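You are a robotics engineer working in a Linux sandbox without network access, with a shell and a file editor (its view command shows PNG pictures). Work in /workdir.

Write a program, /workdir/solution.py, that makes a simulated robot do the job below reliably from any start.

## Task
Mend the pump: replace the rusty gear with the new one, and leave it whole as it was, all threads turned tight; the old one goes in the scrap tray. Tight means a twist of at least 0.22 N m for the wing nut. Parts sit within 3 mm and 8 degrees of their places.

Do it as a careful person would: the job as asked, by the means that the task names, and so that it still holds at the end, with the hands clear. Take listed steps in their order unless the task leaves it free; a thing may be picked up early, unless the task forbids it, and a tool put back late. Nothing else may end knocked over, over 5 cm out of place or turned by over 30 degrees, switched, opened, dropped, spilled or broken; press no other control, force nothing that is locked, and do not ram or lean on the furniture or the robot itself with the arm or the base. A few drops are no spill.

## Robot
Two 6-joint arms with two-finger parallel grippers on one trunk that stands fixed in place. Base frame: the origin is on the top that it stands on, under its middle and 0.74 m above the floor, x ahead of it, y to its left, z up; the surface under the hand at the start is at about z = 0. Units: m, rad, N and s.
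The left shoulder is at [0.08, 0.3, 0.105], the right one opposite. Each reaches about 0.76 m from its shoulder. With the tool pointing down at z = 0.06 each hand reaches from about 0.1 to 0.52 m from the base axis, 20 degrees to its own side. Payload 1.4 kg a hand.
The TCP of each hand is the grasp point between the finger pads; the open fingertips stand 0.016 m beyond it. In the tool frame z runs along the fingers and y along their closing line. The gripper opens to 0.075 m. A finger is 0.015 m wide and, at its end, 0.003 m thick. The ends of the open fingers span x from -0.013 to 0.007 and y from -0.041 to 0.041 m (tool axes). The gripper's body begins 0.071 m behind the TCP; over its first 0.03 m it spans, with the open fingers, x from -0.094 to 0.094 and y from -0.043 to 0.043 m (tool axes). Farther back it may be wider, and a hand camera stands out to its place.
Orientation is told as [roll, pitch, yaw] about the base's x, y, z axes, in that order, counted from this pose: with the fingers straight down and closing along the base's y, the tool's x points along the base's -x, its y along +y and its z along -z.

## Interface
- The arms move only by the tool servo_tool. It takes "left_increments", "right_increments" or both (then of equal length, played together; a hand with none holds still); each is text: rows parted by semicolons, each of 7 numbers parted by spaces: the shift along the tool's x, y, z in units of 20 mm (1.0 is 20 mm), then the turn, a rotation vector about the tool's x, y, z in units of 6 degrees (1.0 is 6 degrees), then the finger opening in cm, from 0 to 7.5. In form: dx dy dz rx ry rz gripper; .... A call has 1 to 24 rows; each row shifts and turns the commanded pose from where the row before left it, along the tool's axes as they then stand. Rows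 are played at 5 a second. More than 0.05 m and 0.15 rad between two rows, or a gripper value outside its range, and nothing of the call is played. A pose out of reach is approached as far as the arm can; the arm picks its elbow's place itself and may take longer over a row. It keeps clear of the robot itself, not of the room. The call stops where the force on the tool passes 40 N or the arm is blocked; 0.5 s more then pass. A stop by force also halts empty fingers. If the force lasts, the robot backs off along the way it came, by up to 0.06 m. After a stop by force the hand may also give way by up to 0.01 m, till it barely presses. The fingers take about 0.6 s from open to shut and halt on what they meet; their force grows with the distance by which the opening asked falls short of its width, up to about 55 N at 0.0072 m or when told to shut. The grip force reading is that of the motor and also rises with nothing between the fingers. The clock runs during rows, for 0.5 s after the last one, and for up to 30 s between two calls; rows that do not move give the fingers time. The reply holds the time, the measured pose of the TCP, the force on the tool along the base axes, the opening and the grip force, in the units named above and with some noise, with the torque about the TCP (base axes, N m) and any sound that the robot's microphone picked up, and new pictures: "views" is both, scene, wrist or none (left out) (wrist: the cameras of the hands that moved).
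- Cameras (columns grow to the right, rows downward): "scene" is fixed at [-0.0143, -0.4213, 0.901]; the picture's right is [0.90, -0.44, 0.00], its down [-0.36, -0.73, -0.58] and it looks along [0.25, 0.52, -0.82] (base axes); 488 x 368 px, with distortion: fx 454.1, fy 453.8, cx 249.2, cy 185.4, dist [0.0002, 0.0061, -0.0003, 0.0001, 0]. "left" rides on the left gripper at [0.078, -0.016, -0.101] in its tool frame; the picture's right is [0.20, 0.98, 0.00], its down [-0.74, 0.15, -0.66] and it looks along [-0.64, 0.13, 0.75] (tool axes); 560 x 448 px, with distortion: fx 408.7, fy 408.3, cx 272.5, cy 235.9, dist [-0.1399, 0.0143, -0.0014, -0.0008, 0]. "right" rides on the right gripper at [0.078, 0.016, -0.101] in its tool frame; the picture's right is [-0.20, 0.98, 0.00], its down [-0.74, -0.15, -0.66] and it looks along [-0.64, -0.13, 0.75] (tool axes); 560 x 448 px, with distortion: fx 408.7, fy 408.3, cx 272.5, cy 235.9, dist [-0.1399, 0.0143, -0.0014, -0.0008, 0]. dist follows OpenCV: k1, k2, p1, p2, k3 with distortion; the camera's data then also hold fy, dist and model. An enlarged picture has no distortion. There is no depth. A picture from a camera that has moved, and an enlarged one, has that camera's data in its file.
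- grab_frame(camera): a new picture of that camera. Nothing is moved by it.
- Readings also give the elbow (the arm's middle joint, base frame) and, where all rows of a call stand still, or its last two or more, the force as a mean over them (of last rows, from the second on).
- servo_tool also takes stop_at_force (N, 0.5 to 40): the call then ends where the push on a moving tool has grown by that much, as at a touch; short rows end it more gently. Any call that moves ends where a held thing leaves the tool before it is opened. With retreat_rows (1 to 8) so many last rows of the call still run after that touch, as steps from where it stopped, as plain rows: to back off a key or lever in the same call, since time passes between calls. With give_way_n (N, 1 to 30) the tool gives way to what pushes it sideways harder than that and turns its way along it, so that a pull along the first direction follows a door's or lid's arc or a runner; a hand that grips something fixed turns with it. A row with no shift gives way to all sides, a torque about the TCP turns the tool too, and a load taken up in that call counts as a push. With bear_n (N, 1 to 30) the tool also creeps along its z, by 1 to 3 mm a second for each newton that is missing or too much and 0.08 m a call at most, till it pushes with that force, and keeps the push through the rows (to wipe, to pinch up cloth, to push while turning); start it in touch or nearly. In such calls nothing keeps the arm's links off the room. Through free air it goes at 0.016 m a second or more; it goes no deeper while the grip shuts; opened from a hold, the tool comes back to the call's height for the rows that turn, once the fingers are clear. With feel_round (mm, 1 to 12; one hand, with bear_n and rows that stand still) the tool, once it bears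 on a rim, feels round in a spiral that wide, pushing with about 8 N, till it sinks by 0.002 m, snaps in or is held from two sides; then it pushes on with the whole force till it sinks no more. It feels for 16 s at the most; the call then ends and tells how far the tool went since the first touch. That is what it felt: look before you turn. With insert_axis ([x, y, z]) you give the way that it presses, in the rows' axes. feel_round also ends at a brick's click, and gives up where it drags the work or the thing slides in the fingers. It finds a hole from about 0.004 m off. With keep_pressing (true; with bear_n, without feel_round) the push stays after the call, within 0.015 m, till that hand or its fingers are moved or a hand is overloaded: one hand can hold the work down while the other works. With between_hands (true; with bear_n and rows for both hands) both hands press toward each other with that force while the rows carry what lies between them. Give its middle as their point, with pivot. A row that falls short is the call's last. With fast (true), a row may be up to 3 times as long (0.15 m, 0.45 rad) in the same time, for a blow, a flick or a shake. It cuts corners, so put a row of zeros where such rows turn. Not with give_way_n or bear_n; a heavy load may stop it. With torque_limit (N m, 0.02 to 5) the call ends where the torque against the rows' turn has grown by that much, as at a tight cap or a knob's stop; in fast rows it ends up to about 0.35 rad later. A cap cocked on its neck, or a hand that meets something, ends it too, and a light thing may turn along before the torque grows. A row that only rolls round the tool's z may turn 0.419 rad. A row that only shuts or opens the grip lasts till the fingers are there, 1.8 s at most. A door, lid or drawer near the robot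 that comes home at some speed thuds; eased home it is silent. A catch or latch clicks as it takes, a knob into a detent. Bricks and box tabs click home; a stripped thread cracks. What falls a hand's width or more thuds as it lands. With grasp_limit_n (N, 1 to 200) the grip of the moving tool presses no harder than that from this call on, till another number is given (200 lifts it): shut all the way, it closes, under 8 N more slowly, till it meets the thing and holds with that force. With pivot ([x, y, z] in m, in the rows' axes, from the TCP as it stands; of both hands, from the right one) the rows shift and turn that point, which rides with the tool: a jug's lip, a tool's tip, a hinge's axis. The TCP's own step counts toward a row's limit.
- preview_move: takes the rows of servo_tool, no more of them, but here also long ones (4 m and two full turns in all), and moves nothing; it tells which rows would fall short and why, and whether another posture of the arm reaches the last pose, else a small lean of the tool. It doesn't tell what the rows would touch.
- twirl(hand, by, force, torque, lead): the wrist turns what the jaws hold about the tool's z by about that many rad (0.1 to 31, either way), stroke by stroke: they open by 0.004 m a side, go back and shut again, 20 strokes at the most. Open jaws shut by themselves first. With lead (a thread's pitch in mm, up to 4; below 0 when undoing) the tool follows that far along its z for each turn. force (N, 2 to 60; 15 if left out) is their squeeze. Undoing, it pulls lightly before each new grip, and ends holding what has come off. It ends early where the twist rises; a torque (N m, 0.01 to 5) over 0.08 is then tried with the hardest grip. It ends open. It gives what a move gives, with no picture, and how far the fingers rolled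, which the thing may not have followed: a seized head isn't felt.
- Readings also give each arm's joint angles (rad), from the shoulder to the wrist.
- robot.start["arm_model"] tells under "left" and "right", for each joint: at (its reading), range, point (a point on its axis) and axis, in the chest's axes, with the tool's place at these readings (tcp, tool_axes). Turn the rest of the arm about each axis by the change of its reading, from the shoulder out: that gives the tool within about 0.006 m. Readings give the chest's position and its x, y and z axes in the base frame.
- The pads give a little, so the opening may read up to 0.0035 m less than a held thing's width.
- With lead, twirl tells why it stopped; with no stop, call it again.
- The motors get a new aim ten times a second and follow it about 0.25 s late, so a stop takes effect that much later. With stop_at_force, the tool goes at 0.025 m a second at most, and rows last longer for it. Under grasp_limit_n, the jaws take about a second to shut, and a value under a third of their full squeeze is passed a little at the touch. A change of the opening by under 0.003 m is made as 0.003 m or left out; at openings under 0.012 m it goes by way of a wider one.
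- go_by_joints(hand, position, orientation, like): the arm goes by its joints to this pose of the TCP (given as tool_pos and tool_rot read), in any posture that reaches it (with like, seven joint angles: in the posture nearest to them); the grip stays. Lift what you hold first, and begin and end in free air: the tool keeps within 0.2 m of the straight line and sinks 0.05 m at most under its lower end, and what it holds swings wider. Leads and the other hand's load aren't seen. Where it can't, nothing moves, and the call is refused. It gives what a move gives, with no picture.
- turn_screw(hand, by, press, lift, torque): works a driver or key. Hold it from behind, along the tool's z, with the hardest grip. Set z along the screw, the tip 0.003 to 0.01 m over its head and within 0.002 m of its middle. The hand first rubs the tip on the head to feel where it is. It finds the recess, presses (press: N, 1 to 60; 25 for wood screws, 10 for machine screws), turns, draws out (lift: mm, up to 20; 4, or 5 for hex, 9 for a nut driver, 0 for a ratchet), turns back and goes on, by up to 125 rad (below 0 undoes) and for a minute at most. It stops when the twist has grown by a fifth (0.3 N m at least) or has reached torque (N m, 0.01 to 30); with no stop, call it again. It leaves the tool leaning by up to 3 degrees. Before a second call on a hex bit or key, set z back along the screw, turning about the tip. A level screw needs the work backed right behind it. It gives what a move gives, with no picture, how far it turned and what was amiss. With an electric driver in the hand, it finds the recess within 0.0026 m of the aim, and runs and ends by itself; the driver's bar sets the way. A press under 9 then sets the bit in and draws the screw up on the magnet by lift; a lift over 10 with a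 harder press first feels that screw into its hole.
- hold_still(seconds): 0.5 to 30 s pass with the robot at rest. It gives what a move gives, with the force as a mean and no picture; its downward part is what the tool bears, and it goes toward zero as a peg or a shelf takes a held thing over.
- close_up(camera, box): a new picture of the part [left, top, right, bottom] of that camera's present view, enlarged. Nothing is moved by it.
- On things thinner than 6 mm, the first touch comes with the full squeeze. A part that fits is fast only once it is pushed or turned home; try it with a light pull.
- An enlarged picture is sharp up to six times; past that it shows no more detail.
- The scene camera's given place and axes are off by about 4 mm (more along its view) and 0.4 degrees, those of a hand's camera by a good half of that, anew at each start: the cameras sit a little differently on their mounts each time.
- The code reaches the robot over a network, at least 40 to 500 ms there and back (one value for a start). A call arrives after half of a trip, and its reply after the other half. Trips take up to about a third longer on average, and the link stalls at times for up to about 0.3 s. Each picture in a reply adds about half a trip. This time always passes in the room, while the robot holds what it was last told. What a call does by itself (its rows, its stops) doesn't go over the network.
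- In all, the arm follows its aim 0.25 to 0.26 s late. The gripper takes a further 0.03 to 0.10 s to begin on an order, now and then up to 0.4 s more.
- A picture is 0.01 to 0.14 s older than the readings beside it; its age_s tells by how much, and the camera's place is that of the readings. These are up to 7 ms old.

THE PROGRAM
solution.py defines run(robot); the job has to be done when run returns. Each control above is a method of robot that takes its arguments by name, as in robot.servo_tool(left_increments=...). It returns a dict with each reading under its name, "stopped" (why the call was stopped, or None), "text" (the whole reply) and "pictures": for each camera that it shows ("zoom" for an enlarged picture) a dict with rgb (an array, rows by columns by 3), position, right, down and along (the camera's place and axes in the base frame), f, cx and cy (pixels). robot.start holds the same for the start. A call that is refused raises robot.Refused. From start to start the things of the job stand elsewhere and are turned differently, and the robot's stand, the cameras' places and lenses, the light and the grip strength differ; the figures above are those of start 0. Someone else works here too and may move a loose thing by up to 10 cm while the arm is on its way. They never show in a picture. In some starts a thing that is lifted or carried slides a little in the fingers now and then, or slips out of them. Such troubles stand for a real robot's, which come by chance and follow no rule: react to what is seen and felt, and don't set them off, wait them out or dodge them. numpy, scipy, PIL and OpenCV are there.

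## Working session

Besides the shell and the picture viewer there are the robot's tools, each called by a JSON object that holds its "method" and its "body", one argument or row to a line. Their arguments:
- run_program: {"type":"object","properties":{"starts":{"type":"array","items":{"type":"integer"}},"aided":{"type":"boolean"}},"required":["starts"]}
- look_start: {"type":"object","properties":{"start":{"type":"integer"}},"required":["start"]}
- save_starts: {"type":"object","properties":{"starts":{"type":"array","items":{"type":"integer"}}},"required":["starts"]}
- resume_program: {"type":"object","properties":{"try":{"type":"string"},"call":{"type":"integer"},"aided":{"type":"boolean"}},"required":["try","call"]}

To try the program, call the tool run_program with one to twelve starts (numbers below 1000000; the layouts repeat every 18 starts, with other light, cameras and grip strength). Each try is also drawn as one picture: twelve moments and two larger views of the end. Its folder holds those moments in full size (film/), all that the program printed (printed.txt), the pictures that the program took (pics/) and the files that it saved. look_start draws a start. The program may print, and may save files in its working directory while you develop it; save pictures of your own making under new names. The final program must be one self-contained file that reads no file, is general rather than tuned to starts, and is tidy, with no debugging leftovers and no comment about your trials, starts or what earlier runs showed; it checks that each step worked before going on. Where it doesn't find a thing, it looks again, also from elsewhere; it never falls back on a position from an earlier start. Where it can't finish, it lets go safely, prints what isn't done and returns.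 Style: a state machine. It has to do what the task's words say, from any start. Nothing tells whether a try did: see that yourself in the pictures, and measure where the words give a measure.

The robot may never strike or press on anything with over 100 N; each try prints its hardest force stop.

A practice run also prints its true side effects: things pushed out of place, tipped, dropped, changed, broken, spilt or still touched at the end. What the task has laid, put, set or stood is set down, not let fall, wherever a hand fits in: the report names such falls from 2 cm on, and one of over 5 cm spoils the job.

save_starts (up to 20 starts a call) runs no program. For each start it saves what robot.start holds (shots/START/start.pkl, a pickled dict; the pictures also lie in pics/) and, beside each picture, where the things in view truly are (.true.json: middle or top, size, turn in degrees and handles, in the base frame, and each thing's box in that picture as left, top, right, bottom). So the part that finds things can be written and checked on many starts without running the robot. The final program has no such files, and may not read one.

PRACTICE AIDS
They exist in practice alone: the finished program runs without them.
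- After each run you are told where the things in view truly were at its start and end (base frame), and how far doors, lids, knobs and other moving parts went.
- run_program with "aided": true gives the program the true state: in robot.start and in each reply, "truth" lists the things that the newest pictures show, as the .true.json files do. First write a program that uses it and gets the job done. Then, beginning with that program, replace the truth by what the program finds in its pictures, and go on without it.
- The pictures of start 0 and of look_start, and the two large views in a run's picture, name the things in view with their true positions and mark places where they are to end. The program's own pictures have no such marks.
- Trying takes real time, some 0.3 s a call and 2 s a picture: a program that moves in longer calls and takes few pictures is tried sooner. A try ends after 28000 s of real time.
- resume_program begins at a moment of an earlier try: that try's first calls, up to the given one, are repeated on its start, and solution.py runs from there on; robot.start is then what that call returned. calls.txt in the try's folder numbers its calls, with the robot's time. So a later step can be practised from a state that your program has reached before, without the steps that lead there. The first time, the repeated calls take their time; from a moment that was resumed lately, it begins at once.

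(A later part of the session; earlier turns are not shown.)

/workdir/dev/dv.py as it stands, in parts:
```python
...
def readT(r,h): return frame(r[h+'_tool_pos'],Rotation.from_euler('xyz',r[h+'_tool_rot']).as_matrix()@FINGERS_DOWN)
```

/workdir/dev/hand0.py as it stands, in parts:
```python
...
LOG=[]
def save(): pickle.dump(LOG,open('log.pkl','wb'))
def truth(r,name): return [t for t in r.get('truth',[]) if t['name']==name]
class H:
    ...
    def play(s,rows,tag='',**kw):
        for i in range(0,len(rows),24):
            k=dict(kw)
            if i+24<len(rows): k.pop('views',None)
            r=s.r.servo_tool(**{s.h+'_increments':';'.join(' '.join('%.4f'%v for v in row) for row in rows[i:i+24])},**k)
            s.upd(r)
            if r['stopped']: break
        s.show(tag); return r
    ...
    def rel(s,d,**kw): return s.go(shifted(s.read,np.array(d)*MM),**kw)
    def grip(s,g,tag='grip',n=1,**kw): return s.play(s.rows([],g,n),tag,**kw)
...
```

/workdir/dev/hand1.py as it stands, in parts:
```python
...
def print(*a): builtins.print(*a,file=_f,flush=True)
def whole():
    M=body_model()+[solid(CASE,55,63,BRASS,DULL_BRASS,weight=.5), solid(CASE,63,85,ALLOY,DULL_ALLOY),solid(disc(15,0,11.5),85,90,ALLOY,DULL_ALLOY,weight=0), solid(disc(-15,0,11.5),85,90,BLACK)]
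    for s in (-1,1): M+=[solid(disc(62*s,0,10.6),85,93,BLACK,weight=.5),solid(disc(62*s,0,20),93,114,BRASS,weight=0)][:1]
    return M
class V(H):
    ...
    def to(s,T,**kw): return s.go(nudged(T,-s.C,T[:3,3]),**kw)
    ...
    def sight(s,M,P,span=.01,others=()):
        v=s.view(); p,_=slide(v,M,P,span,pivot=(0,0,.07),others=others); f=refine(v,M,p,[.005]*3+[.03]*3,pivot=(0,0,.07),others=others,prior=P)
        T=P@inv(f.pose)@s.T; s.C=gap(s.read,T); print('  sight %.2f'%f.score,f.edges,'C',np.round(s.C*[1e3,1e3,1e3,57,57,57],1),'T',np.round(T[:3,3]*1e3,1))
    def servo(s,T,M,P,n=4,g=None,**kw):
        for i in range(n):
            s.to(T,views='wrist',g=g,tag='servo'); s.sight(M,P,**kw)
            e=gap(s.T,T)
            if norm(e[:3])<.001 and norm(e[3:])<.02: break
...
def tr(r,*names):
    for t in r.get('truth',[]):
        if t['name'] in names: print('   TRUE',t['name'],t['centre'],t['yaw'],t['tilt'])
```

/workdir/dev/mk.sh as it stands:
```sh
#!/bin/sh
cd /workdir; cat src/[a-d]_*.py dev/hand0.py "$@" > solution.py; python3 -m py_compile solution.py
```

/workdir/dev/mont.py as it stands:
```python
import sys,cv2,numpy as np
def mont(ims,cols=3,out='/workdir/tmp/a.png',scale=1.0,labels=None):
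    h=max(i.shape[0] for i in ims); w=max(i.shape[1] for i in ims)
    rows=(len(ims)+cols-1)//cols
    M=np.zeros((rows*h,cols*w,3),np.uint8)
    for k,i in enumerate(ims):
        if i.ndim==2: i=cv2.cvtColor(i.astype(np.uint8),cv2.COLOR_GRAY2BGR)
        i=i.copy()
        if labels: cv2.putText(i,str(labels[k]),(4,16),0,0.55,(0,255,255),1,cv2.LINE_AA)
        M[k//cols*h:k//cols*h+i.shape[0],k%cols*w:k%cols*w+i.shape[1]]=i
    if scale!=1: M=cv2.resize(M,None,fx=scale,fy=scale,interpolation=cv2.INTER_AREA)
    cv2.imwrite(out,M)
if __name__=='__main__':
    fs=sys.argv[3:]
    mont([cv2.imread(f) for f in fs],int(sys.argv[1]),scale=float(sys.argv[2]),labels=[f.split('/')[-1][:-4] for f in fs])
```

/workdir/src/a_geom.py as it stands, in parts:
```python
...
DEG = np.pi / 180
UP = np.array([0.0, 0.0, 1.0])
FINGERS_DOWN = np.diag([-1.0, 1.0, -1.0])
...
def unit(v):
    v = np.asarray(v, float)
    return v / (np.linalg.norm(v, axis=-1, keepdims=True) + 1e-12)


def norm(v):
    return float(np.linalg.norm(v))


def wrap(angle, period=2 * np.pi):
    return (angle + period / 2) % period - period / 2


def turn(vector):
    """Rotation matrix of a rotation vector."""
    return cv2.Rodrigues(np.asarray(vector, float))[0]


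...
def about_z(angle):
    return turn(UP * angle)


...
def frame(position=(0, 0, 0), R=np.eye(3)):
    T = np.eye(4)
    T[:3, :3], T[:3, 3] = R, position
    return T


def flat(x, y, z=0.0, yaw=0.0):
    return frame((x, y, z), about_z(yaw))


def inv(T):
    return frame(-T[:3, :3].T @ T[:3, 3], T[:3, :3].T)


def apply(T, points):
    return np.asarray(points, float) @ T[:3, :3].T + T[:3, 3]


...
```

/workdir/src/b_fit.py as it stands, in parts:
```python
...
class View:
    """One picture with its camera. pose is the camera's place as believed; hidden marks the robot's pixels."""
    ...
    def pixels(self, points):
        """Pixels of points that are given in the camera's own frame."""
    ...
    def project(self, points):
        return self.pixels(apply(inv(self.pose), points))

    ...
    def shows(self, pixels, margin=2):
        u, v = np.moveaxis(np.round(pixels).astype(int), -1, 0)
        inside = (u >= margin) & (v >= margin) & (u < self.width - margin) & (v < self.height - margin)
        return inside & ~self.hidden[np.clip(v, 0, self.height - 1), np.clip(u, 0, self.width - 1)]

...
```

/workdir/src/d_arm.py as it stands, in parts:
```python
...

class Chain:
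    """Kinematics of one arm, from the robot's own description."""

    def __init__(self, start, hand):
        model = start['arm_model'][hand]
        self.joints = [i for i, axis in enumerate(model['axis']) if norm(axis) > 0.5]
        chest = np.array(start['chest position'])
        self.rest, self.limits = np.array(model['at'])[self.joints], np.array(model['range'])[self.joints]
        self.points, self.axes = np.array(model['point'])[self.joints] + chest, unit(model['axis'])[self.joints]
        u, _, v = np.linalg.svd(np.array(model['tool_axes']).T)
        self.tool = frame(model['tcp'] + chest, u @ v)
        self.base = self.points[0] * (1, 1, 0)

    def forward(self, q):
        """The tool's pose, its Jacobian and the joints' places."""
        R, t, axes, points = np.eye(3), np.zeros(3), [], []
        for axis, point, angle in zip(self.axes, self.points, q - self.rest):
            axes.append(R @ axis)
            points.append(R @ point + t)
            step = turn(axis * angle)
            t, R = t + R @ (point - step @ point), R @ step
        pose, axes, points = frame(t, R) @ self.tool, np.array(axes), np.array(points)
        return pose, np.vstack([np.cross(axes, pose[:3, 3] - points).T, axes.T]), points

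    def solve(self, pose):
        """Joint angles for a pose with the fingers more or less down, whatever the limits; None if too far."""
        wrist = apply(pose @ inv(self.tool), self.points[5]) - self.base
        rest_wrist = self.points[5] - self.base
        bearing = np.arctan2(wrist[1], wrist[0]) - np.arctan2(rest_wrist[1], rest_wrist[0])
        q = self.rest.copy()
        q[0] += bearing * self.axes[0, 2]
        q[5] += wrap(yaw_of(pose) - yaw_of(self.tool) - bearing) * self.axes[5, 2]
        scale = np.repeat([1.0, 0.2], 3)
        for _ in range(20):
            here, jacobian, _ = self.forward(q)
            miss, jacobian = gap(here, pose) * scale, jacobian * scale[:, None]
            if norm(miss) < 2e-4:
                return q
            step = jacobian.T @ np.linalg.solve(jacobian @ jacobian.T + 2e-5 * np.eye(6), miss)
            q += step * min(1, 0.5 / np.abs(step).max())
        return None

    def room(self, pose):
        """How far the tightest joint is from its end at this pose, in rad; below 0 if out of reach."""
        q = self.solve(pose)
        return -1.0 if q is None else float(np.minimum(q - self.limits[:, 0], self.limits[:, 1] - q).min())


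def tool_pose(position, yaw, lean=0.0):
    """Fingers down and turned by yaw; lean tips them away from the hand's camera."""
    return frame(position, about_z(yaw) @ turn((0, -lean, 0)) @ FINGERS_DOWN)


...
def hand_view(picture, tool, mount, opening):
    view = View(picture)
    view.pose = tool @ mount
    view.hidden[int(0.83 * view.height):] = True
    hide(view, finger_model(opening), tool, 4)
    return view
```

```bash
cd /workdir; D=$(ls -d runs/* | tail -1); grep -v "0.058, 0.104" $D/log.txt | cut -c1-260 > tmp/l.txt; head -24 tmp/l.txt; echo ...; grep TRUE tmp/l.txt | awk '{print $6,$7}' | tr '\n' ';'; echo; tail -22 tmp/l.txt; python3 dev/mont.py 3 0.8 $(ls $D/pics/*left.png | tail -3)
```

```text
mount [[0.20259, -0.73723, -0.64456, 0.07908], [0.97926, 0.15211, 0.1338, -0.01379], [-0.0006, -0.6583, 0.75275, -0.10179], [0.0, 0.0, 0.0, 1.0]]
       t=3.5 [329.5 200.2 149.1] [  0.1  -0.1 -89.6] F [ 1.  -0.6  0.5] T [0.   0.01 0.03] w 0.0751 0.1 
  sight 0.56 667 C [-0.2 -0.  -1.5  0.4 -0.5 -0. ] T [329.3 200.2 147.6]
servo  t=5.3 [339.6 183.9 135.7] [ -0.7   0.1 -90.6] F [-2.3  1.7 -1.4] T [ 0.03 -0.03  0.  ] w 0.0481 0.0 
  sight 0.56 583 C [ 0.1  0.4 -0.8  0.6 -0.5 -0.1] T [339.7 184.3 134.9]
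servo  t=6.5 [340.8 180.4 136.1] [ -0.4  -0.8 -89.8] F [-1.7  1.5 -0.9] T [ 0.03  0.   -0.03] w 0.0481 0.1 
  sight 0.60 598 C [ 0.3  0.7 -1.4  0.7 -0.4  0. ] T [341.1 181.1 134.7]
servo  t=7.7 [339.5 182.2 111.9] [ -0.5  -0.6 -89.7] F [ 0.6 -0.6  0.6] T [0.   0.02 0.  ] w 0.0481 0.1 
  sight 0.58 611 C [-0.1  0.1 -1.7  0.4 -0.2 -0.2] T [339.4 182.3 110.2]
grip   t=10.3 [340.  182.2 112.8] [ -0.3  -0.7 -89.9] F [-1.2 -0.4  1.2] T [ 0.   -0.02 -0.06] w 0.0151 27.0 
roll   t=13.3 [340.4 181.  113.5] [ 0.4  0.4 89.5] F [2.  0.4 2.3] T [ 0.   -0.13 -0.03] w 0.0148 26.0 
   TRUE wing nut [0.34, 0.182, 0.104] 73.0 0
grip   t=14.6 [339.9 180.7 113.1] [ 0.6  0.8 89.6] F [ 1.4 -0.6  0.6] T [-0.01  0.01 -0.04] w 0.0478 0.1 
roll   t=16.9 [338.7 180.8 113.8] [ -0.8  -0.7 -89.7] F [ 2.5 -1.6  1.1] T [0.05 0.02 0.06] w 0.0478 0.1 
servo  t=17.9 [340.  181.2 113.1] [ -0.2  -0.7 -89.7] F [ 0.3 -0.5  0.9] T [-0.03  0.09  0.04] w 0.0478 0.0 
  sight 0.59 629 C [-0.1 -0.1 -1.8  0.4 -0.2 -0.2] T [339.9 181.1 111.3]
grip   t=21.4 [339.8 181.7 113.5] [ -0.1  -0.5 -89.8] F [-3.2  1.2 -0.2] T [-0.01 -0.03  0.  ] w 0.0148 13.5 
roll   t=24.3 [340.7 180.8 114.1] [-0.4  0.8 89.5] F [ 1.5 -0.2  4.5] T [ 0.07  0.04 -0.08] w 0.0148 13.7 
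   TRUE wing nut [0.34, 0.182, 0.105] -109.0 0
grip   t=25.9 [340.6 180.5 114.3] [-0.3  0.9 89.5] F [ 0.1  0.7 -0.3] T [0.   0.03 0.01] w 0.0478 0.1 
roll   t=28.3 [340.7 181.9 112.6] [  0.1  -0.6 -89.9] F [ 3.2 -0.9  1.2] T [0.04 0.04 0.01] w 0.0478 0.1 
servo  t=29.3 [340.3 181.8 112.4] [  0.   -0.5 -90. ] F [ 0.7 -0.9 -0.3] T [-0.05 -0.03 -0.03] w 0.0478 0.0 
  sight 0.57 643 C [ 0.6  0.5 -1.8  0.4 -0.3 -0.1] T [340.9 182.3 110.6]
servo  t=30.5 [339.4 181.6 114.9] [ -0.4  -0.3 -90.1] F [-0.5  1.6 -0.4] T [ 0.05  0.   -0.04] w 0.0478 0.0 
...
0.104] 73.0;0.105] -109.0;0.105] 69.0;0.106] -112.0;0.107] 71.0;0.107] 71.0;0.107] -111.0;0.107] -111.0;0.108] 69.0;0.108] 69.0;0.109] -110.0;0.109] -109.0;0.109] 69.0;0.109] 69.0;0.11] -111.0;0.11] -111.0;0.11] 70.0;0.11] 70.0;0.111] -109.0;0.111] -109.0;0.111] 71.0;0.117] 71.0;0.134] 71.0;0.135] 71.0;
grip   t=142.2 [340.7 181.9 120. ] [ 0.3  0.2 89.8] F [-2.5  0.3 -0.4] T [ 0.01 -0.01  0.01] w 0.0481 0.1 
roll   t=144.8 [339.8 181.7 119.5] [ -0.5  -0.1 -89.8] F [-2.8  2.2 -2.1] T [ 0.   -0.02  0.06] w 0.0481 0.0 
servo  t=145.7 [339.9 182.  118.5] [ -0.5  -0.1 -89.8] F [ 2.2 -0.4  1. ] T [ 0.   -0.03  0.02] w 0.0481 0.1 
  sight 0.57 624 C [ 0.1  0.2 -1.4  0.5 -0.3 -0.1] T [340.  182.2 117.1]
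grip   t=149.2 [340.  182.5 118.1] [ -0.4  -0.2 -89.9] F [ 0.1 -0.5 -0.6] T [ 0.04 -0.02 -0.06] w 0.0151 10.0 
roll   t=152.1 [341.  181.9 119.2] [ 0.1  0.8 89.6] F [ 2.5 -1.3  1.5] T [ 0.03 -0.03 -0.08] w 0.0151 9.5 
   TRUE wing nut [0.34, 0.182, 0.111] -109.0 0
pull   t=153.6 [340.8 181.6 119.6] [ 0.1  0.7 89.6] F [ 2.5 -1.   1.9] T [ 0.    0.03 -0.03] w 0.0151 9.1 stopped in row 3 (left hand): the force on the tool changed by as much as was asked; the commanded pose now lies on the row's line, as far along as the to
   TRUE wing nut [0.34, 0.182, 0.111] -109.0 0
grip   t=154.9 [340.4 181.9 118.8] [ 0.2  0.7 89.9] F [ 2.4 -0.6  0.9] T [ 0.02  0.03 -0.01] w 0.0481 0.1 
roll   t=157.2 [340.2 182.4 117.8] [ -0.6  -0.4 -89.6] F [ 2.6 -1.8  0.2] T [0.02 0.02 0.03] w 0.0481 0.0 
servo  t=158.2 [339.2 181.8 120. ] [ -0.1  -0.5 -90. ] F [ 3.1 -0.8  0.4] T [-0.01  0.    0.  ] w 0.0481 0.0 
  sight 0.56 627 C [ 0.6  0.8 -2.   0.5 -0.2  0. ] T [339.8 182.6 118. ]
grip   t=161.6 [339.8 182.4 120.2] [  0.1  -0.6 -90.2] F [0.8 0.2 0.1] T [ 0.   -0.02 -0.02] w 0.0151 12.9 
roll   t=164.6 [340.5 180.5 120.5] [-0.3  0.6 89.4] F [ 3.  -0.4  1.7] T [0.03 0.03 0.  ] w 0.0151 13.1 
   TRUE wing nut [0.34, 0.182, 0.111] 71.0 1
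pull   t=166.4 [339.1 181.3 126.3] [-0.1  0.5 89.5] F [ 0.8 -0.2 -0.8] T [-0.03 -0.01  0.  ] w 0.0151 12.9 
   TRUE wing nut [0.339, 0.183, 0.117] 71.0 0
       t=167.5 [339.3 181.5 143.3] [-0.2  0.6 89.5] F [-0.7 -0.1 -1.2] T [-0.03 -0.03 -0.01] w 0.0151 13.7 
   TRUE wing nut [0.339, 0.183, 0.134] 71.0 1
       t=168.8 [342.3 146.7 144.4] [-0.3  0.7 89.4] F [-2.5  0.8 -1.6] T [-0.04 -0.01 -0.01] w 0.0151 13.2 
   TRUE wing nut [0.342, 0.148, 0.135] 71.0 1
```

View /workdir/tmp/a.png

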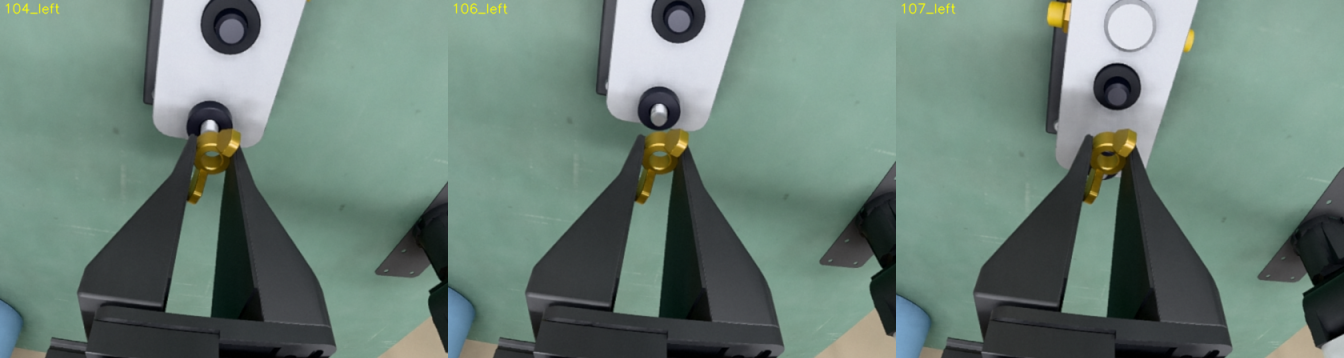

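```bash
cd /workdir; cat >> dev/hand1.py <<'E'
M1=np.array([[0.20259, -0.73723, -0.64456, 0.07908], [0.97926, 0.15211, 0.1338, -0.01379], [-0.0006, -0.6583, 0.75275, -0.10179], [0.0, 0.0, 0.0, 1.0]])
def rollrows(a,g,per=.4):
    n=int(np.ceil(abs(a)/per)); return [np.r_[0,0,0,0,0,-a/n/(6*DEG),g]]*n
def still(g,n): return [np.r_[np.zeros(6),g]]*n
def zoom(robot,name,X,half,cam='scene',pic=None):
    v=View(pic or robot.grab_frame(camera=cam)['pictures'][cam]); u=v.project(np.array(X)); 
    r=robot.close_up(camera=cam,box=[int(u[0]-half*1.3),int(u[1]-half),int(u[0]+half*1.3),int(u[1]+half)])
    cv2.imwrite(name+'.png',r['pictures']['zoom']['rgb'][:,:,::-1]); LOG.append(('zoom',cam,r))
E
cat > dev/e5.py <<'E'
def run(robot):
    L=V(robot,'left',M1); P=flat(.34,.12,0,-np.pi/2); M=whole(); L.g=0
    zoom(robot,'z1',[.34,.17,.12],16); zoom(robot,'z2',[.34,.058,.104],16)
    L.sight(M,P)
    L.servo(tool_pose([.34,.182,.135],np.pi/2),M,P,n=3); tr(L.last,'wing nut')
    r=L.rel([0,0,-22],stop_at_force=4,step=.002,tag='down',views='wrist'); tr(r,'wing nut')
    r=L.play(rollrows(-np.pi,0,.15),'in',bear_n=4,views='wrist'); tr(r,'wing nut')
    r=L.rel([0,0,8],stop_at_force=4,step=.002,tag='pull',views='wrist'); tr(r,'wing nut')
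    if not r['stopped']: save(); return
    L.rel([0,0,-2])
    L.grip(4.8,grasp_limit_n=200); L.play(rollrows(np.pi,4.8),'back')
    for k in range(16):
        L.servo(tool_pose([.34,.182,max(.111,.118-.001*k)],np.pi/2),M,P,n=1)
        r=L.play(still(1.8,1)+rollrows(-np.pi,1.8,.4 if k<9 else .2),'in',torque_limit=.15,views='wrist'); tr(r,'wing nut')
        if r['stopped']: break
        L.play(still(4.8,2)+rollrows(np.pi,4.8),'back')
    L.grip(0)
    for k in range(14):
        r=L.play(rollrows(-4*DEG,0)+still(0,3),'tight',views='wrist'); tr(r,'wing nut')
        if abs(L.tq[2])>.7: break
    save()
E
dev/mk.sh dev/hand1.py dev/e5.py; tail -2 runs/007_start1/calls.txt
```

```text
82 167.5 s servo_tool
83 168.8 s servo_tool
```

{"method": "resume_program", "body": {
  "try": "runs/007_start1",
  "call": 83,
  "aided": true
}}

```text
start 1: the program ran to its end; ended at 251 s after 42 calls; force stops 0; side effects: gp nut0 is still touched; picture: runs/008_start1/film.png
truly, at the start (base frame, m): drive gear middle [0.34, 0.135, 0.058], turned -90.0 degrees; new gear middle [0.252, 0.019, 0.033], turned 174.0 degrees; wear plate middle [0.34, 0.12, 0.059], turned -90.0 degrees; pump cover middle [0.34, 0.12, 0.077], turned -90.0 degrees; thick washer middle [0.34, 0.182, 0.089], turned -90.0 degrees; thick washer middle [0.34, 0.058, 0.089], turned -90.0 degrees; wing nut middle [0.34, 0.182, 0.104], turned -90.0 degrees; wing nut middle [0.34, 0.058, 0.104], turned -90.0 degrees; scrap top [0.41, -0.156, 0.004], turned -93.0 degrees; scrap tray middle [0.41, -0.156, 0.018], turned -93.0 degrees; gear block middle [0.26, -0.145, 0.013], turned -90.0 degrees; pump leaflet middle [0.64, 0.008, 0.133], turned -88.0 degrees; wiper roll middle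 [0.64, 0.62, 0.095], turned -90.0 degrees
truly, at the end (base frame, m): drive gear middle [0.34, 0.135, 0.058], turned -90.0 degrees; new gear middle [0.252, 0.019, 0.033], turned 174.0 degrees; wear plate middle [0.34, 0.12, 0.059], turned -90.0 degrees; pump cover middle [0.34, 0.12, 0.077], turned -90.0 degrees; thick washer middle [0.34, 0.182, 0.089], turned -90.0 degrees; thick washer middle [0.34, 0.058, 0.089], turned -90.0 degrees; wing nut middle [0.34, 0.182, 0.108], turned 173.0 degrees; wing nut middle [0.34, 0.058, 0.104], turned -90.0 degrees; scrap top [0.41, -0.156, 0.004], turned -93.0 degrees; scrap tray middle [0.41, -0.156, 0.018], turned -93.0 degrees; gear block middle [0.26, -0.145, 0.013], turned -90.0 degrees; pump leaflet middle [0.64, 0.008, 0.133], turned -88.0 degrees
```

```bash
cd /workdir; D=$(ls -d runs/* | tail -1); grep -v -e "0.058, 0.104" -e sight -e ^servo -e ^back $D/log.txt | cut -c1-230 | paste -sd' ' | sed 's/    TRUE wing nut/ N/g; s/ \(in\|tight\|pull\|down\|grip\)  */\n\1 /g'; python3 dev/mont.py 3 1 $D/z1.png $D/z2.png $(ls $D/pics/*left.png | tail -1)
```

```text
mount [[0.20259, -0.73723, -0.64456, 0.07908], [0.97926, 0.15211, 0.1338, -0.01379], [-0.0006, -0.6583, 0.75275, -0.10179], [0.0, 0.0, 0.0, 1.0]] N [0.339, 0.183, 0.127] 71.0 1
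down t=177.1 [340.5 180.6 120.7] [-0.9  0.9 89.9] F [-0.1  1.  -0.8] T [-0.03  0.    0.03] w 0.0151 13.3 stopped
in row 11 (left hand): the force on the tool changed by as much as was asked; the commanded pose now lies on the ro N [0.34, 0.182, 0.111] 72.0 0
in t=182.2 [339.7 181.4 117.5] [  0.6  -0.5 -89.4] F [ 1.7 -1.7  4.7] T [-0.02 -0.04  0.06] w 0.0151 13.7  N [0.34, 0.182, 0.111] -98.0 0
pull t=183.7 [339.5 181.1 117.7] [  0.7  -0.5 -89.5] F [ 1.  -0.3  0.7] T [-0.02  0.05  0.04] w 0.0151 13.5 stopped
in row 3 (left hand): the force on the tool changed by as much as was asked; the commanded pose now lies on the  N [0.34, 0.182, 0.111] -98.0 0        t=184.8 [339.5 181.1 117.4] [  0.9  -0.5 -89.7] F [0.5 0.3 3.4] T [-0.01  0.1   0.05] w 0.0151 14.0 
grip t=186.3 [339.6 182.3 117.5] [  0.9  -0.4 -89.6] F [0.2 0.5 0.2] T [ 0.03 -0.01  0.01] w 0.0481 0.1 
in t=192.5 [341.  182.5 120. ] [  0.4  -1.1 -89.3] F [ 2.2 -2.2  1.1] T [0.06 0.08 0.05] w 0.0183 2.4  N [0.34, 0.182, 0.11] 122.0 0
in t=200.1 [340.7 181.8 117.5] [  0.3  -1.7 -88.7] F [ 2.3 -2.2  0.6] T [ 0.01 -0.02  0.07] w 0.0168 2.1  N [0.34, 0.182, 0.109] -66.0 0
in t=207.0 [341.  182.1 118.2] [  0.3  -0.9 -89.2] F [ 2.6 -0.5  1.5] T [0.03 0.01 0.07] w 0.018 2.0  N [0.34, 0.182, 0.109] 121.0 0
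in t=219.1 [340.7 181.  116.6] [  0.6  -0.8 -89.3] F [ 3.6 -0.5  0.6] T [-0.01  0.08  0.07] w 0.018 2.1  N [0.34, 0.182, 0.108] -61.0 0
in t=225.7 [339.1 181.  115.9] [-0.3  0.1 31.2] F [1.4 0.  1.2] T [-0.03 -0.01 -0.02] w 0.0177 1.4 stopped
in row 4 (left hand): the held thing left the tool; the commanded pose is now the measured one stopped
in row 4 (left h N [0.34, 0.182, 0.108] -121.0 0
grip t=227.5 [340.5 181.1 116.2] [-0.7 -0.2 31.3] F [ 1.9 -0.4  2.6] T [0.12 0.09 0.03] w 0.0145 52.0 
tight t=229.0 [340.3 180.6 116.1] [-0.7 -0.2 27.6] F [-2.9  1.2 -0.3] T [ 0.09 -0.01  0.02] w 0.0145 51.7  N [0.34, 0.182, 0.108] -134.0 0
tight t=230.7 [340.4 180.9 116.2] [-0.6 -0.3 23.7] F [ 1.6 -1.6  1.9] T [ 0.07 -0.02  0.03] w 0.0145 52.1  N [0.34, 0.182, 0.108] -139.0 0
tight t=232.4 [340.3 180.7 116.1] [-0.6 -0.4 19.6] F [1.2 0.  0.2] T [0.13 0.07 0.08] w 0.0145 51.9  N [0.34, 0.182, 0.108] -143.0 0
tight t=234.0 [340.2 180.4 115.9] [-0.5 -0.5 15.8] F [-1.5  1.3  0.2] T [ 0.   -0.01  0.06] w 0.0145 51.9  N [0.34, 0.182, 0.108] -146.0 0
tight t=235.7 [340.1 180.2 116.1] [-0.4 -0.4 11.7] F [0.1 2.  0. ] T [-0.05  0.03  0.05] w 0.0145 52.4  N [0.34, 0.182, 0.108] -150.0 0
tight t=237.3 [340.3 180.5 116.1] [-0.6 -0.6  8.1] F [-0.5  0.7  0.1] T [0.08 0.03 0.08] w 0.0145 52.5  N [0.34, 0.182, 0.108] -154.0 0
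tight t=238.9 [340.2 180.6 116.1] [-0.7 -0.5  3.9] F [-0.1 -0.7  1.1] T [0.09 0.07 0.05] w 0.0145 52.3  N [0.34, 0.182, 0.108] -158.0 0
tight t=240.6 [340.2 180.3 116.1] [-0.5 -0.4 -0.4] F [-1.9  1.2 -0.5] T [-0.01  0.    0.08] w 0.0145 52.0  N [0.34, 0.182, 0.108] -163.0 0
tight t=242.3 [340.1 180.4 116.1] [-0.6 -0.6 -4.1] F [-0.1 -0.6 -0.2] T [0.05 0.02 0.08] w 0.0145 51.6  N [0.34, 0.182, 0.108] -166.0 0
tight t=243.9 [340.1 180.4 116.1] [-0.5 -0.6 -8.4] F [ 0.  -0.1  0.6] T [0.22 0.05 0.05] w 0.0145 52.1  N [0.34, 0.182, 0.108] -171.0 0
tight t=245.6 [339.9 180.1 116.1] [ -0.4  -0.7 -12.4] F [ 3.2 -0.1  2.1] T [-0.06  0.13  0.06] w 0.0145 51.7  N [0.34, 0.182, 0.108] -175.0 0
tight t=247.3 [339.8 180.1 116.1] [ -0.3  -0.8 -16.4] F [4.5 0.2 3.4] T [0.02 0.08 0.06] w 0.0145 52.2  N [0.34, 0.182, 0.108] -179.0 0
tight t=248.9 [339.9 180.2 116.1] [ -0.3  -0.7 -20.4] F [ 2.5 -0.6  1.4] T [-0.01  0.03  0.04] w 0.0145 51.6  N [0.34, 0.182, 0.108] 177.0 0
tight t=250.6 [339.9 180.3 116.1] [ -0.3  -0.8 -24.2] F [ 3.3 -0.4  2.6] T [0.02 0.05 0.02] w 0.0145 51.5  N [0.34, 0.182, 0.108] 173.0 0
```

View /workdir/tmp/a.png

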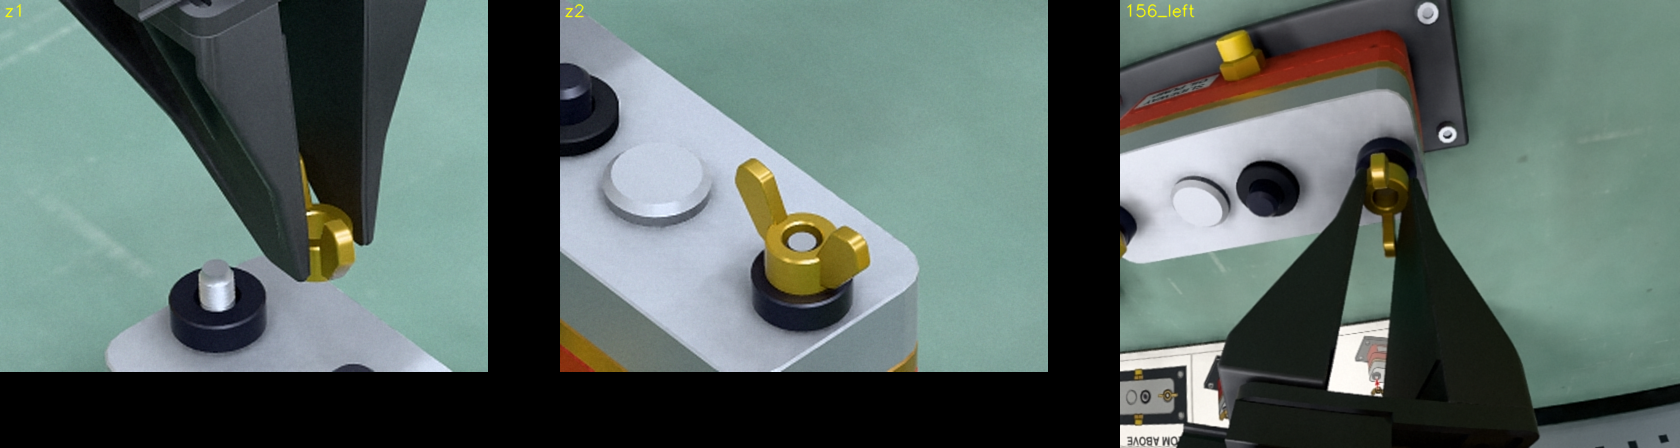

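```bash
cd /workdir; cat > dev/e6.py <<'E'
def run(robot):
    L=V(robot,'left',M1); P=flat(.34,.12,0,-np.pi/2); M=whole(); L.g=0
    L.play(still(4.8,2)+rollrows(np.pi,4.8)[:4]+rollrows(.4,4.8),'back')
    L.sight(M,P); y=truth(robot.start,'wing nut')[0]['yaw']*DEG
    yaw=np.pi/2+wrap(y+.15-np.pi/2,np.pi); 
    for k in range(12):
        L.to(tool_pose([.34,.182,max(.111,.114-.001*k)],yaw))
        r=L.play(still(1.2,2)+rollrows(-np.pi,1.2,.4 if k<4 else .2),'in',torque_limit=.15); tr(robot.grab_frame(camera='left'),'wing nut')
        if r['stopped']: break
        L.play(still(4.8,2)+rollrows(np.pi,4.8),'back')
    L.grip(0)
    for k in range(24):
        r=L.play(rollrows(-3*DEG,0)+still(0,3),'tight',views='wrist'); tr(r,'wing nut')
        if abs(L.tq[2])>1.3: break
    save()
E
dev/mk.sh dev/hand1.py dev/e6.py; tail -1 runs/008_start1/calls.txt
cat > dev/sh.sh <<'E'
#!/bin/bash
D=$(ls -d /workdir/runs/* | tail -1); grep -v -e "^mount" $1 $D/log.txt | sed 's/stopped in row/stop@/; s/(left hand): //; s/; the commanded.*//; s/  */ /g' | cut -c1-200 | awk '/^ TRUE/{printf " |%s",substr($0,6);next}{printf "\n%s",$0}'; echo
E
chmod +x dev/sh.sh
```

```text
125 250.6 s servo_tool
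```

{"method": "resume_program", "body": {
  "try": "runs/008_start1",
  "call": 125,
  "aided": true
}}

```text
start 1: the program ran to its end; ended at 352 s after 54 calls; force stops 0; side effects: gp collar0 is still touched; gp nut0 is still touched; picture: runs/009_start1/film.png
truly, at the start (base frame, m): drive gear middle [0.34, 0.135, 0.058], turned -90.0 degrees; new gear middle [0.252, 0.019, 0.033], turned 174.0 degrees; wear plate middle [0.34, 0.12, 0.059], turned -90.0 degrees; pump cover middle [0.34, 0.12, 0.077], turned -90.0 degrees; thick washer middle [0.34, 0.182, 0.089], turned -90.0 degrees; thick washer middle [0.34, 0.058, 0.089], turned -90.0 degrees; wing nut middle [0.34, 0.182, 0.104], turned -90.0 degrees; wing nut middle [0.34, 0.058, 0.104], turned -90.0 degrees; scrap top [0.41, -0.156, 0.004], turned -93.0 degrees; scrap tray middle [0.41, -0.156, 0.018], turned -93.0 degrees; gear block middle [0.26, -0.145, 0.013], turned -90.0 degrees; pump leaflet middle [0.64, 0.008, 0.133], turned -88.0 degrees; wiper roll middle [0.64, 0.62, 0.095], turned -90.0 degrees
truly, at the end (base frame, m): drive gear middle [0.34, 0.135, 0.058], turned -90.0 degrees; new gear middle [0.252, 0.019, 0.033], turned 174.0 degrees; wear plate middle [0.34, 0.12, 0.059], turned -90.0 degrees; pump cover middle [0.34, 0.12, 0.077], turned -90.0 degrees; thick washer middle [0.34, 0.182, 0.089], turned -90.0 degrees; thick washer middle [0.34, 0.058, 0.089], turned -90.0 degrees; wing nut middle [0.34, 0.182, 0.104], turned 68.0 degrees; wing nut middle [0.34, 0.058, 0.104], turned -90.0 degrees; scrap top [0.41, -0.156, 0.004], turned -93.0 degrees; scrap tray middle [0.41, -0.156, 0.018], turned -93.0 degrees; gear block middle [0.26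, -0.145, 0.013], turned -90.0 degrees; pump leaflet middle [0.64, 0.008, 0.133], turned -88.0 degrees
```

```bash
cd /workdir; dev/sh.sh "-e 0.058,.0.104 -e ^back -e ^....... t=" 2>/dev/null | head -0;  dev/sh.sh "-e 0.058,.0.104 -e ^back"
```

```text
 sight 0.57 236 C [-0.7 -0.1 -0.7 0.6 0.2 -0.1] T [337.6 180.4 114.9]
 t=257.2 [339.4 181.4 115.2] [-0.8 0. 2.6] F [-3.6 1. 0.5] T [-0.04 -0.1 0.03] w 0.0371 55.2 
in t=261.0 [341. 181.6 114.5] [ 0.8 0.1 -146.9] F [ 1.1 -0.7 1.2] T [-0.35 -0.18 0.07] w 0.0374 54.7 left hand out of reach, approached as far as the arm can: row 9 (row 9: joint 6 at its end (1 is at | wing nut [0.34, 0.182, 0.107] -61.0 0
 t=266.1 [340.5 181.5 114. ] [-0.7 0.2 2.7] F [-4.6 1.1 -0.1] T [-0.04 -0.02 0.09] w 0.0374 54.6 
in t=269.4 [340.5 182. 113.5] [ 0.7 -0.1 -147.7] F [ 2.3 -3.1 2.3] T [0.11 0.19 0.06] w 0.0374 54.5 left hand out of reach, approached as far as the arm can: row 9 (row 9: joint 6 at its end (1 is at  | wing nut [0.34, 0.182, 0.106] 120.0 0
 t=274.5 [341.2 182. 113.7] [-1. -0.4 2.9] F [-2.6 -0.3 1.2] T [0.22 0.07 0.08] w 0.0374 54.9 
in t=277.0 [339.5 181.1 113.2] [ 0.8 -0.4 -147.1] F [ 2. -1.5 2.6] T [-0.19 0. 0.06] w 0.0374 55.1 left hand out of reach, approached as far as the arm can: row 9 (row 9: joint 6 at its end (1 is at t | wing nut [0.34, 0.182, 0.106] -58.0 0
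 t=282.1 [340.6 180.2 112.1] [-0.9 -1.1 2.5] F [-1.4 0.8 0.5] T [0.1 0.19 0.02] w 0.0374 54.9 
in t=284.6 [339.3 181.1 111.9] [ 0.9 0. -147.3] F [ 1.2 -0.9 5.3] T [-0.17 0.03 0.06] w 0.0374 55.0 left hand out of reach, approached as far as the arm can: row 9 (row 9: joint 6 at its end (1 is at  | wing nut [0.34, 0.182, 0.105] 122.0 0
 t=290.1 [340.3 181.2 111.2] [-0.8 -0.2 2.6] F [-0.5 -0.7 -0.1] T [0.17 0.1 0.08] w 0.0374 55.0 
in t=294.1 [339.9 180.9 111. ] [ 0.8 -0.2 -147.3] F [ 2. -0.2 0.8] T [-0.32 -0.16 0.05] w 0.0374 54.7 left hand out of reach, approached as far as the arm can: row 16 (row 16: joint 6 at its end (1 is | wing nut [0.34, 0.182, 0.104] -57.0 0
 t=298.9 [339.3 181.3 111.2] [-0.8 -0.1 2.6] F [-0.9 -1.2 0.1] T [0.17 0.13 0.06] w 0.0374 55.0 
in t=302.8 [340.8 181.8 111.3] [ 0.8 -0.1 -147.1] F [ 3.7 -1.1 0.7] T [-0.01 0.01 0.05] w 0.0374 54.8 left hand out of reach, approached as far as the arm can: row 16 (row 16: joint 6 at its end (1 is | wing nut [0.34, 0.182, 0.104] 125.0 0
 t=308.0 [340.2 180.6 111.1] [-0.9 -0.2 2.5] F [-2.6 1. -0.4] T [-0.11 0.15 0.07] w 0.0374 55.0 
in t=310.2 [340.1 180.9 110.9] [ -0.9 -0.6 -41.1] F [0.2 0.5 0.6] T [-0.11 0.2 -0.11] w 0.0374 54.5 stop@ 7 the torque grew by the amount asked | wing nut [0.34, 0.182, 0.104] 52.0 0
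grip t=311.5 [340.1 180.9 110.9] [ -0.9 -0.6 -41.1] F [ 0.4 1.6 -0.5] T [-0.1 0.1 -0.08] w 0.0374 55.0 
tight t=313.0 [339.7 179.8 110.8] [ -1. -0.6 -41.7] F [ 1.7 -0.3 1.1] T [-0.06 0.02 0.21] w 0.0374 55.1  | wing nut [0.34, 0.182, 0.104] 51.0 0
tight t=314.6 [339.9 179.7 110.8] [ -0.9 -0.6 -44.1] F [ 2.1 -0.6 1.8] T [-0.04 -0.03 0.2 ] w 0.0374 54.7  | wing nut [0.34, 0.182, 0.104] 49.0 0
tight t=316.3 [339.6 179.6 110.7] [ -0.7 -0.6 -47. ] F [-1.2 3.8 0.5] T [-0.27 0.25 0.34] w 0.0374 54.7  | wing nut [0.34, 0.182, 0.104] 46.0 0
tight t=318.0 [339.7 179.8 110.8] [ -0.7 -0.8 -49.5] F [-2. 2.3 -0.4] T [-0.09 -0.16 0.32] w 0.0374 55.2  | wing nut [0.34, 0.182, 0.104] 44.0 0
tight t=319.6 [339.6 179.8 111. ] [ -0.6 -0.7 -52.2] F [0.3 0.8 0.5] T [-0.03 -0.21 0.41] w 0.0374 54.7  | wing nut [0.34, 0.182, 0.104] 41.0 0
tight t=321.3 [339.4 179.6 111.1] [ -0.6 -0.6 -55.4] F [ 3.4 0.9 -0.5] T [-0.18 -0.06 0.41] w 0.0374 55.0  | wing nut [0.34, 0.182, 0.104] 38.0 0
tight t=323.0 [339.6 179.6 110.8] [ -0.4 -0.8 -57.6] F [ 0. 2.2 -1.1] T [-0.1 -0.16 0.46] w 0.0374 54.5  | wing nut [0.34, 0.182, 0.104] 36.0 0
tight t=324.6 [339.4 179.6 110.7] [ -0.2 -0.7 -60.8] F [ 2.4 -1.9 2.9] T [-0.08 -0.11 0.47] w 0.0374 54.8  | wing nut [0.34, 0.182, 0.104] 34.0 0
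tight t=326.3 [339.3 180.1 110.7] [ -0.5 -0.5 -63.9] F [ 0.9 -1.7 2. ] T [ 0.12 -0.04 0.45] w 0.0371 54.4  | wing nut [0.34, 0.182, 0.104] 33.0 0
tight t=328.0 [339.2 180.8 110.8] [ -0.3 -0.6 -67.4] F [-1.1 0.6 -0.2] T [ 0.05 -0.18 0.3 ] w 0.0371 54.0  | wing nut [0.34, 0.182, 0.104] 33.0 0
tight t=329.7 [339.3 181.1 110.9] [ -0.3 -0.6 -71.2] F [-0.8 1.5 -0.5] T [-0.03 -0.02 0.21] w 0.0368 52.6  | wing nut [0.34, 0.182, 0.104] 33.0 0
tight t=331.4 [339.5 181.1 110.9] [ -0.5 -0.9 -75.1] F [0.1 1. 0.2] T [-0.07 -0.07 0.08] w 0.0365 49.6  | wing nut [0.34, 0.182, 0.104] 33.0 0
tight t=333.0 [339.6 180.5 111. ] [ -0.4 -1. -78.8] F [ 1.9 -1.4 2.4] T [ 0.05 0. -0.03] w 0.0357 46.8  | wing nut [0.34, 0.182, 0.104] 33.0 0
tight t=334.6 [336.5 177.2 110.9] [ -1.5 -1.7 -82.3] F [-0.6 0. -0.1] T [ 0.12 -0.55 -0.13] w 0.0238 54.5 stop@ 3 the held thing left the tool | wing nut [0.34, 0.182, 0.104] 42.0 0
tight t=336.3 [336.7 177.6 111. ] [ -1.1 -1.7 -85.5] F [ 0.4 -2.2 1.2] T [ 0.14 -0.54 -0.17] w 0.0229 55.2  | wing nut [0.34, 0.182, 0.104] 43.0 0
tight t=337.9 [336.9 177. 110.9] [ -1.3 -1.8 -88.6] F [-1.5 -2.3 0.1] T [ 0.17 -0.66 -0.25] w 0.0223 54.7  | wing nut [0.34, 0.182, 0.104] 43.0 0
tight t=339.6 [339.4 169.8 110.4] [ -0.9 -3.7 -91.4] F [ 0.9 -6. 4.5] T [ 0.18 -0.15 0.01] w 0.0029 55.4  | wing nut [0.34, 0.182, 0.104] 88.0 0
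tight t=341.3 [338.9 169.5 110.4] [ -0.6 -3.8 -93.6] F [ 2.1 -4.8 4.7] T [ 0.19 -0.03 0.11] w 0.0029 55.2  | wing nut [0.34, 0.182, 0.104] 86.0 0
tight t=343.0 [338.1 169.5 110.4] [ -0.7 -3.9 -96.6] F [ 1.5 -5.3 2.2] T [ 0.18 -0.12 0.08] w 0.0029 55.4  | wing nut [0.34, 0.182, 0.104] 83.0 0
tight t=344.6 [337.3 169.6 110.4] [ -0.4 -4.3 -99.8] F [ 0.3 -6.5 5.6] T [0.2 0.02 0.09] w 0.0029 55.3  | wing nut [0.34, 0.182, 0.104] 80.0 0
tight t=346.3 [336.7 169.5 110.4] [ -0.4 -4.2 -102.6] F [-0.8 -3.4 2.2] T [-0.11 0. 0.13] w 0.0029 55.0  | wing nut [0.34, 0.182, 0.104] 77.0 0
tight t=347.9 [336.2 169.7 110.5] [ -0.1 -4.3 -105.7] F [ 1.4 -4.5 2.8] T [0.05 0.04 0.07] w 0.0029 54.9  | wing nut [0.34, 0.182, 0.104] 74.0 0
tight t=349.7 [335.3 169.9 110.1] [ -0.1 -4.3 -108.7] F [ 2.6 -3. 4.5] T [-0.09 0.14 0.1 ] w 0.0029 54.5  | wing nut [0.34, 0.182, 0.104] 71.0 0
tight t=351.3 [334.8 170.3 110.2] [ 0.1 -4.3 -111.7] F [-1.2 -2.5 0.7] T [-0.03 0.14 0.13] w 0.0029 55.2  | wing nut [0.34, 0.182, 0.104] 68.0 0
```

```bash
cd /workdir
python3 - <<'E'
s=open('/workdir/src/d_arm.py').read()
a=s.index('class Chain:'); b=s.index('def tool_pose')
s=s[:a]+'''class Chain:
    """Kinematics of one arm (a swivel, three parallel hinges, a side hinge and a roll) from its description."""

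    def __init__(self, start, hand):
        model, chest = start['arm_model'][hand], np.array(start['chest position'])
        self.joints = [i for i, axis in enumerate(model['axis']) if norm(axis) > 0.5]
        self.rest, self.limits = np.array(model['at'])[self.joints], np.array(model['range'])[self.joints]
        self.points, self.axes = np.array(model['point'])[self.joints] + chest, unit(model['axis'])[self.joints]
        u, _, v = np.linalg.svd(np.array(model['tool_axes']).T)
        self.tool = frame(model['tcp'] + chest, u @ v)
        self.base = self.points[0] * (1, 1, 0)
        self.wrist = self.points[5] + self.axes[5] * ((self.points[4] - self.points[5]) @ self.axes[5])
        side = self.axes[4] * np.sign(self.axes[4, 0])
        self.wrist_axes = np.array([side, self.axes[1], np.cross(side, self.axes[1])]).T

    def forward(self, q):
        """The tool's pose, its Jacobian and the joints' places."""
        R, t, axes, points = np.eye(3), np.zeros(3), [], []
        for axis, point, angle in zip(self.axes, self.points, q - self.rest):
            axes.append(R @ axis)
            points.append(R @ point + t)
            step = turn(axis * angle)
            t, R = t + R @ (point - step @ point), R @ step
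        pose, axes, points = frame(t, R) @ self.tool, np.array(axes), np.array(points)
        return pose, np.vstack([np.cross(axes, pose[:3, 3] - points).T, axes.T]), points

    def bearing(self, point):
        return float(np.arctan2(point[1] - self.base[1], point[0] - self.base[0]))

    def in_plane(self, point):
        return complex(norm((point - self.base)[:2]), point[2])

    def solve(self, pose):
        """Joint angles for a pose, elbow up and whatever the limits; None if it is too far away."""
        move = pose @ inv(self.tool)
        wrist = apply(move, self.wrist)
        swivel = self.bearing(wrist) - self.bearing(self.wrist)
        R = self.wrist_axes.T @ about_z(-swivel) @ move[:3, :3] @ self.wrist_axes
        pitch, side, roll = np.arctan2(R[0, 2], R[2, 2]), np.arcsin(np.clip(-R[1, 2], -1, 1)), np.arctan2(R[1, 0], R[1, 1])
        shoulder, elbow, hinge = (self.in_plane(point) for point in self.points[1:4])
        upper, fore = elbow - shoulder, hinge - elbow
        span = self.in_plane(wrist) - (self.in_plane(self.wrist) - hinge) * np.exp(-1j * pitch) - shoulder
        cosine = (abs(upper) ** 2 + abs(span) ** 2 - abs(fore) ** 2) / (2 * abs(upper) * abs(span))
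        if abs(cosine) > 0.995:
            return None
        lifted = abs(upper) * np.exp(1j * (np.angle(span) + np.arccos(cosine)))
        first, second = np.angle(upper / lifted), np.angle(fore / (span - lifted))
        signs = np.sign([self.axes[0, 2], 1, 1, 1, self.axes[4, 0], self.axes[5, 2]])
        return self.rest + signs * (swivel, first, second - first, pitch - second, side, roll)

    def slack(self, q):
        """How far the tightest joint is from its end, in rad; below 0 if out of reach."""
        return -1.0 if q is None else float(np.minimum(q - self.limits[:, 0], self.limits[:, 1] - q).min())

    def room(self, pose):
        return self.slack(self.solve(pose))


'''+s[b:]
open('/workdir/src/d_arm.py','w').write(s)
E
cat > tmp/o.py <<'E'
exec(open('/workdir/dev/dv.py').read())
rng=np.random.default_rng(0)
for s in (1,9,13):
  st=pickle.load(open(f'shots/{s}/start.pkl','rb'))
  for h in ('left','right'):
    K=Chain(st,h); E=[]
    for i in range(300):
        q=K.rest+rng.uniform(-1,1,6)*[1,.6,.6,.8,.9,1.9]; T=K.forward(q)[0]; q2=K.solve(T)
        E.append(np.abs(q2-q) if q2 is not None else np.zeros(6))
    print(s,h,np.percentile(E,95,axis=0))
t=time.time(); [K.solve(T) for i in range(1000)]; print(time.time()-t)
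# coverage
st=pickle.load(open(f'shots/1/start.pkl','rb')); K=Chain(st,'left'); pic=st['pictures']['left']; mount=inv(readT(st,'left'))@View(pic).pose
X,Y=np.meshgrid(np.arange(.03,.52,.015),np.arange(-.05,.58,.015)); G=np.c_[X.ravel(),Y.ravel(),np.zeros(X.size)]
G=G[(np.hypot(G[:,0]-.06,G[:,1]-.3)>.1)&(np.hypot(G[:,0]-.06,G[:,1]-.3)<.52)]
v=hand_view(pic,np.eye(4),mount,0); C=[]
for b in np.arange(-60,61,15):
  for r in (.14,.18,.22,.26):
    for rel in np.arange(-110,111,22):
      for lean in (0,12,24):
        p=K.base+r*np.array([np.cos(b*DEG),np.sin(b*DEG),0])
        if p[1]<.15 or p[0]>.29: continue
        R=about_z(b*DEG)@turn((0,-lean*DEG,0))@about_z(rel*DEG)@FINGERS_DOWN
        zs=[z for z in np.arange(.16,.3,.01) if K.room(frame(p+UP*z,R))>.04]
        if not zs: continue
        T=frame(p+UP*zs[-1],R); v.pose=T@mount
        ok=np.ones(len(G),bool)
        for z in (0,.06):
            c=apply(inv(v.pose),G+UP*z); ok&=v.shows(v.pixels(c),12)&(c[:,2]>0)&(np.abs(c[:,:2]/c[:,2:]).max(1)<1)&(np.linalg.norm(c,axis=1)<.52)
        C.append(((b,r,round(zs[-1],2),rel,lean),ok))
print(len(C)); A=np.array([c[1] for c in C]); 
for n in (4,5,6):
    sel=list(rng.choice(len(C),n))
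    for it in range(6):
        for k in range(n):
            cov=A[[s for j,s in enumerate(sel) if j!=k]].any(0); sel[k]=int((A&~cov).sum(1).argmax())
    print(n,A[sel].any(0).mean(),[tuple(float(x) for x in C[s][0]) for s in sel])
E
python3 tmp/o.py
```

```text
1 left [0.0001 0.0024 0.0044 0.0074 0.0054 0.004 ]
1 right [0.     0.0027 0.005  0.0088 0.0061 0.0052]
9 left [0.0001 0.0045 0.0085 0.0133 0.0096 0.0081]
9 right [0.0001 0.0029 0.0059 0.0087 0.0061 0.0051]
13 left [0.     0.0025 0.0048 0.0084 0.006  0.005 ]
13 right [0.     0.0013 0.0018 0.0046 0.0039 0.0032]
0.10683035850524902
793
4 0.9588607594936709 [(-30.0, 0.14, 0.18, -66.0, 12.0), (45.0, 0.22, 0.21, -110.0, 12.0), (45.0, 0.22, 0.26, 88.0, 24.0), (0.0, 0.14, 0.18, -66.0, 12.0)]
5 0.9992088607594937 [(-30.0, 0.18, 0.2, -66.0, 12.0), (15.0, 0.18, 0.2, -22.0, 12.0), (-45.0, 0.14, 0.2, -88.0, 24.0), (-15.0, 0.22, 0.21, 88.0, 12.0), (45.0, 0.22, 0.26, 88.0, 24.0)]
6 0.9984177215189873 [(0.0, 0.22, 0.21, 66.0, 12.0), (-60.0, 0.14, 0.18, -44.0, 12.0), (30.0, 0.14, 0.18, 44.0, 12.0), (0.0, 0.14, 0.19, -110.0, 24.0), (-30.0, 0.22, 0.16, 110.0, 0.0), (-30.0, 0.22, 0.21, -66.0, 12.0)]
```

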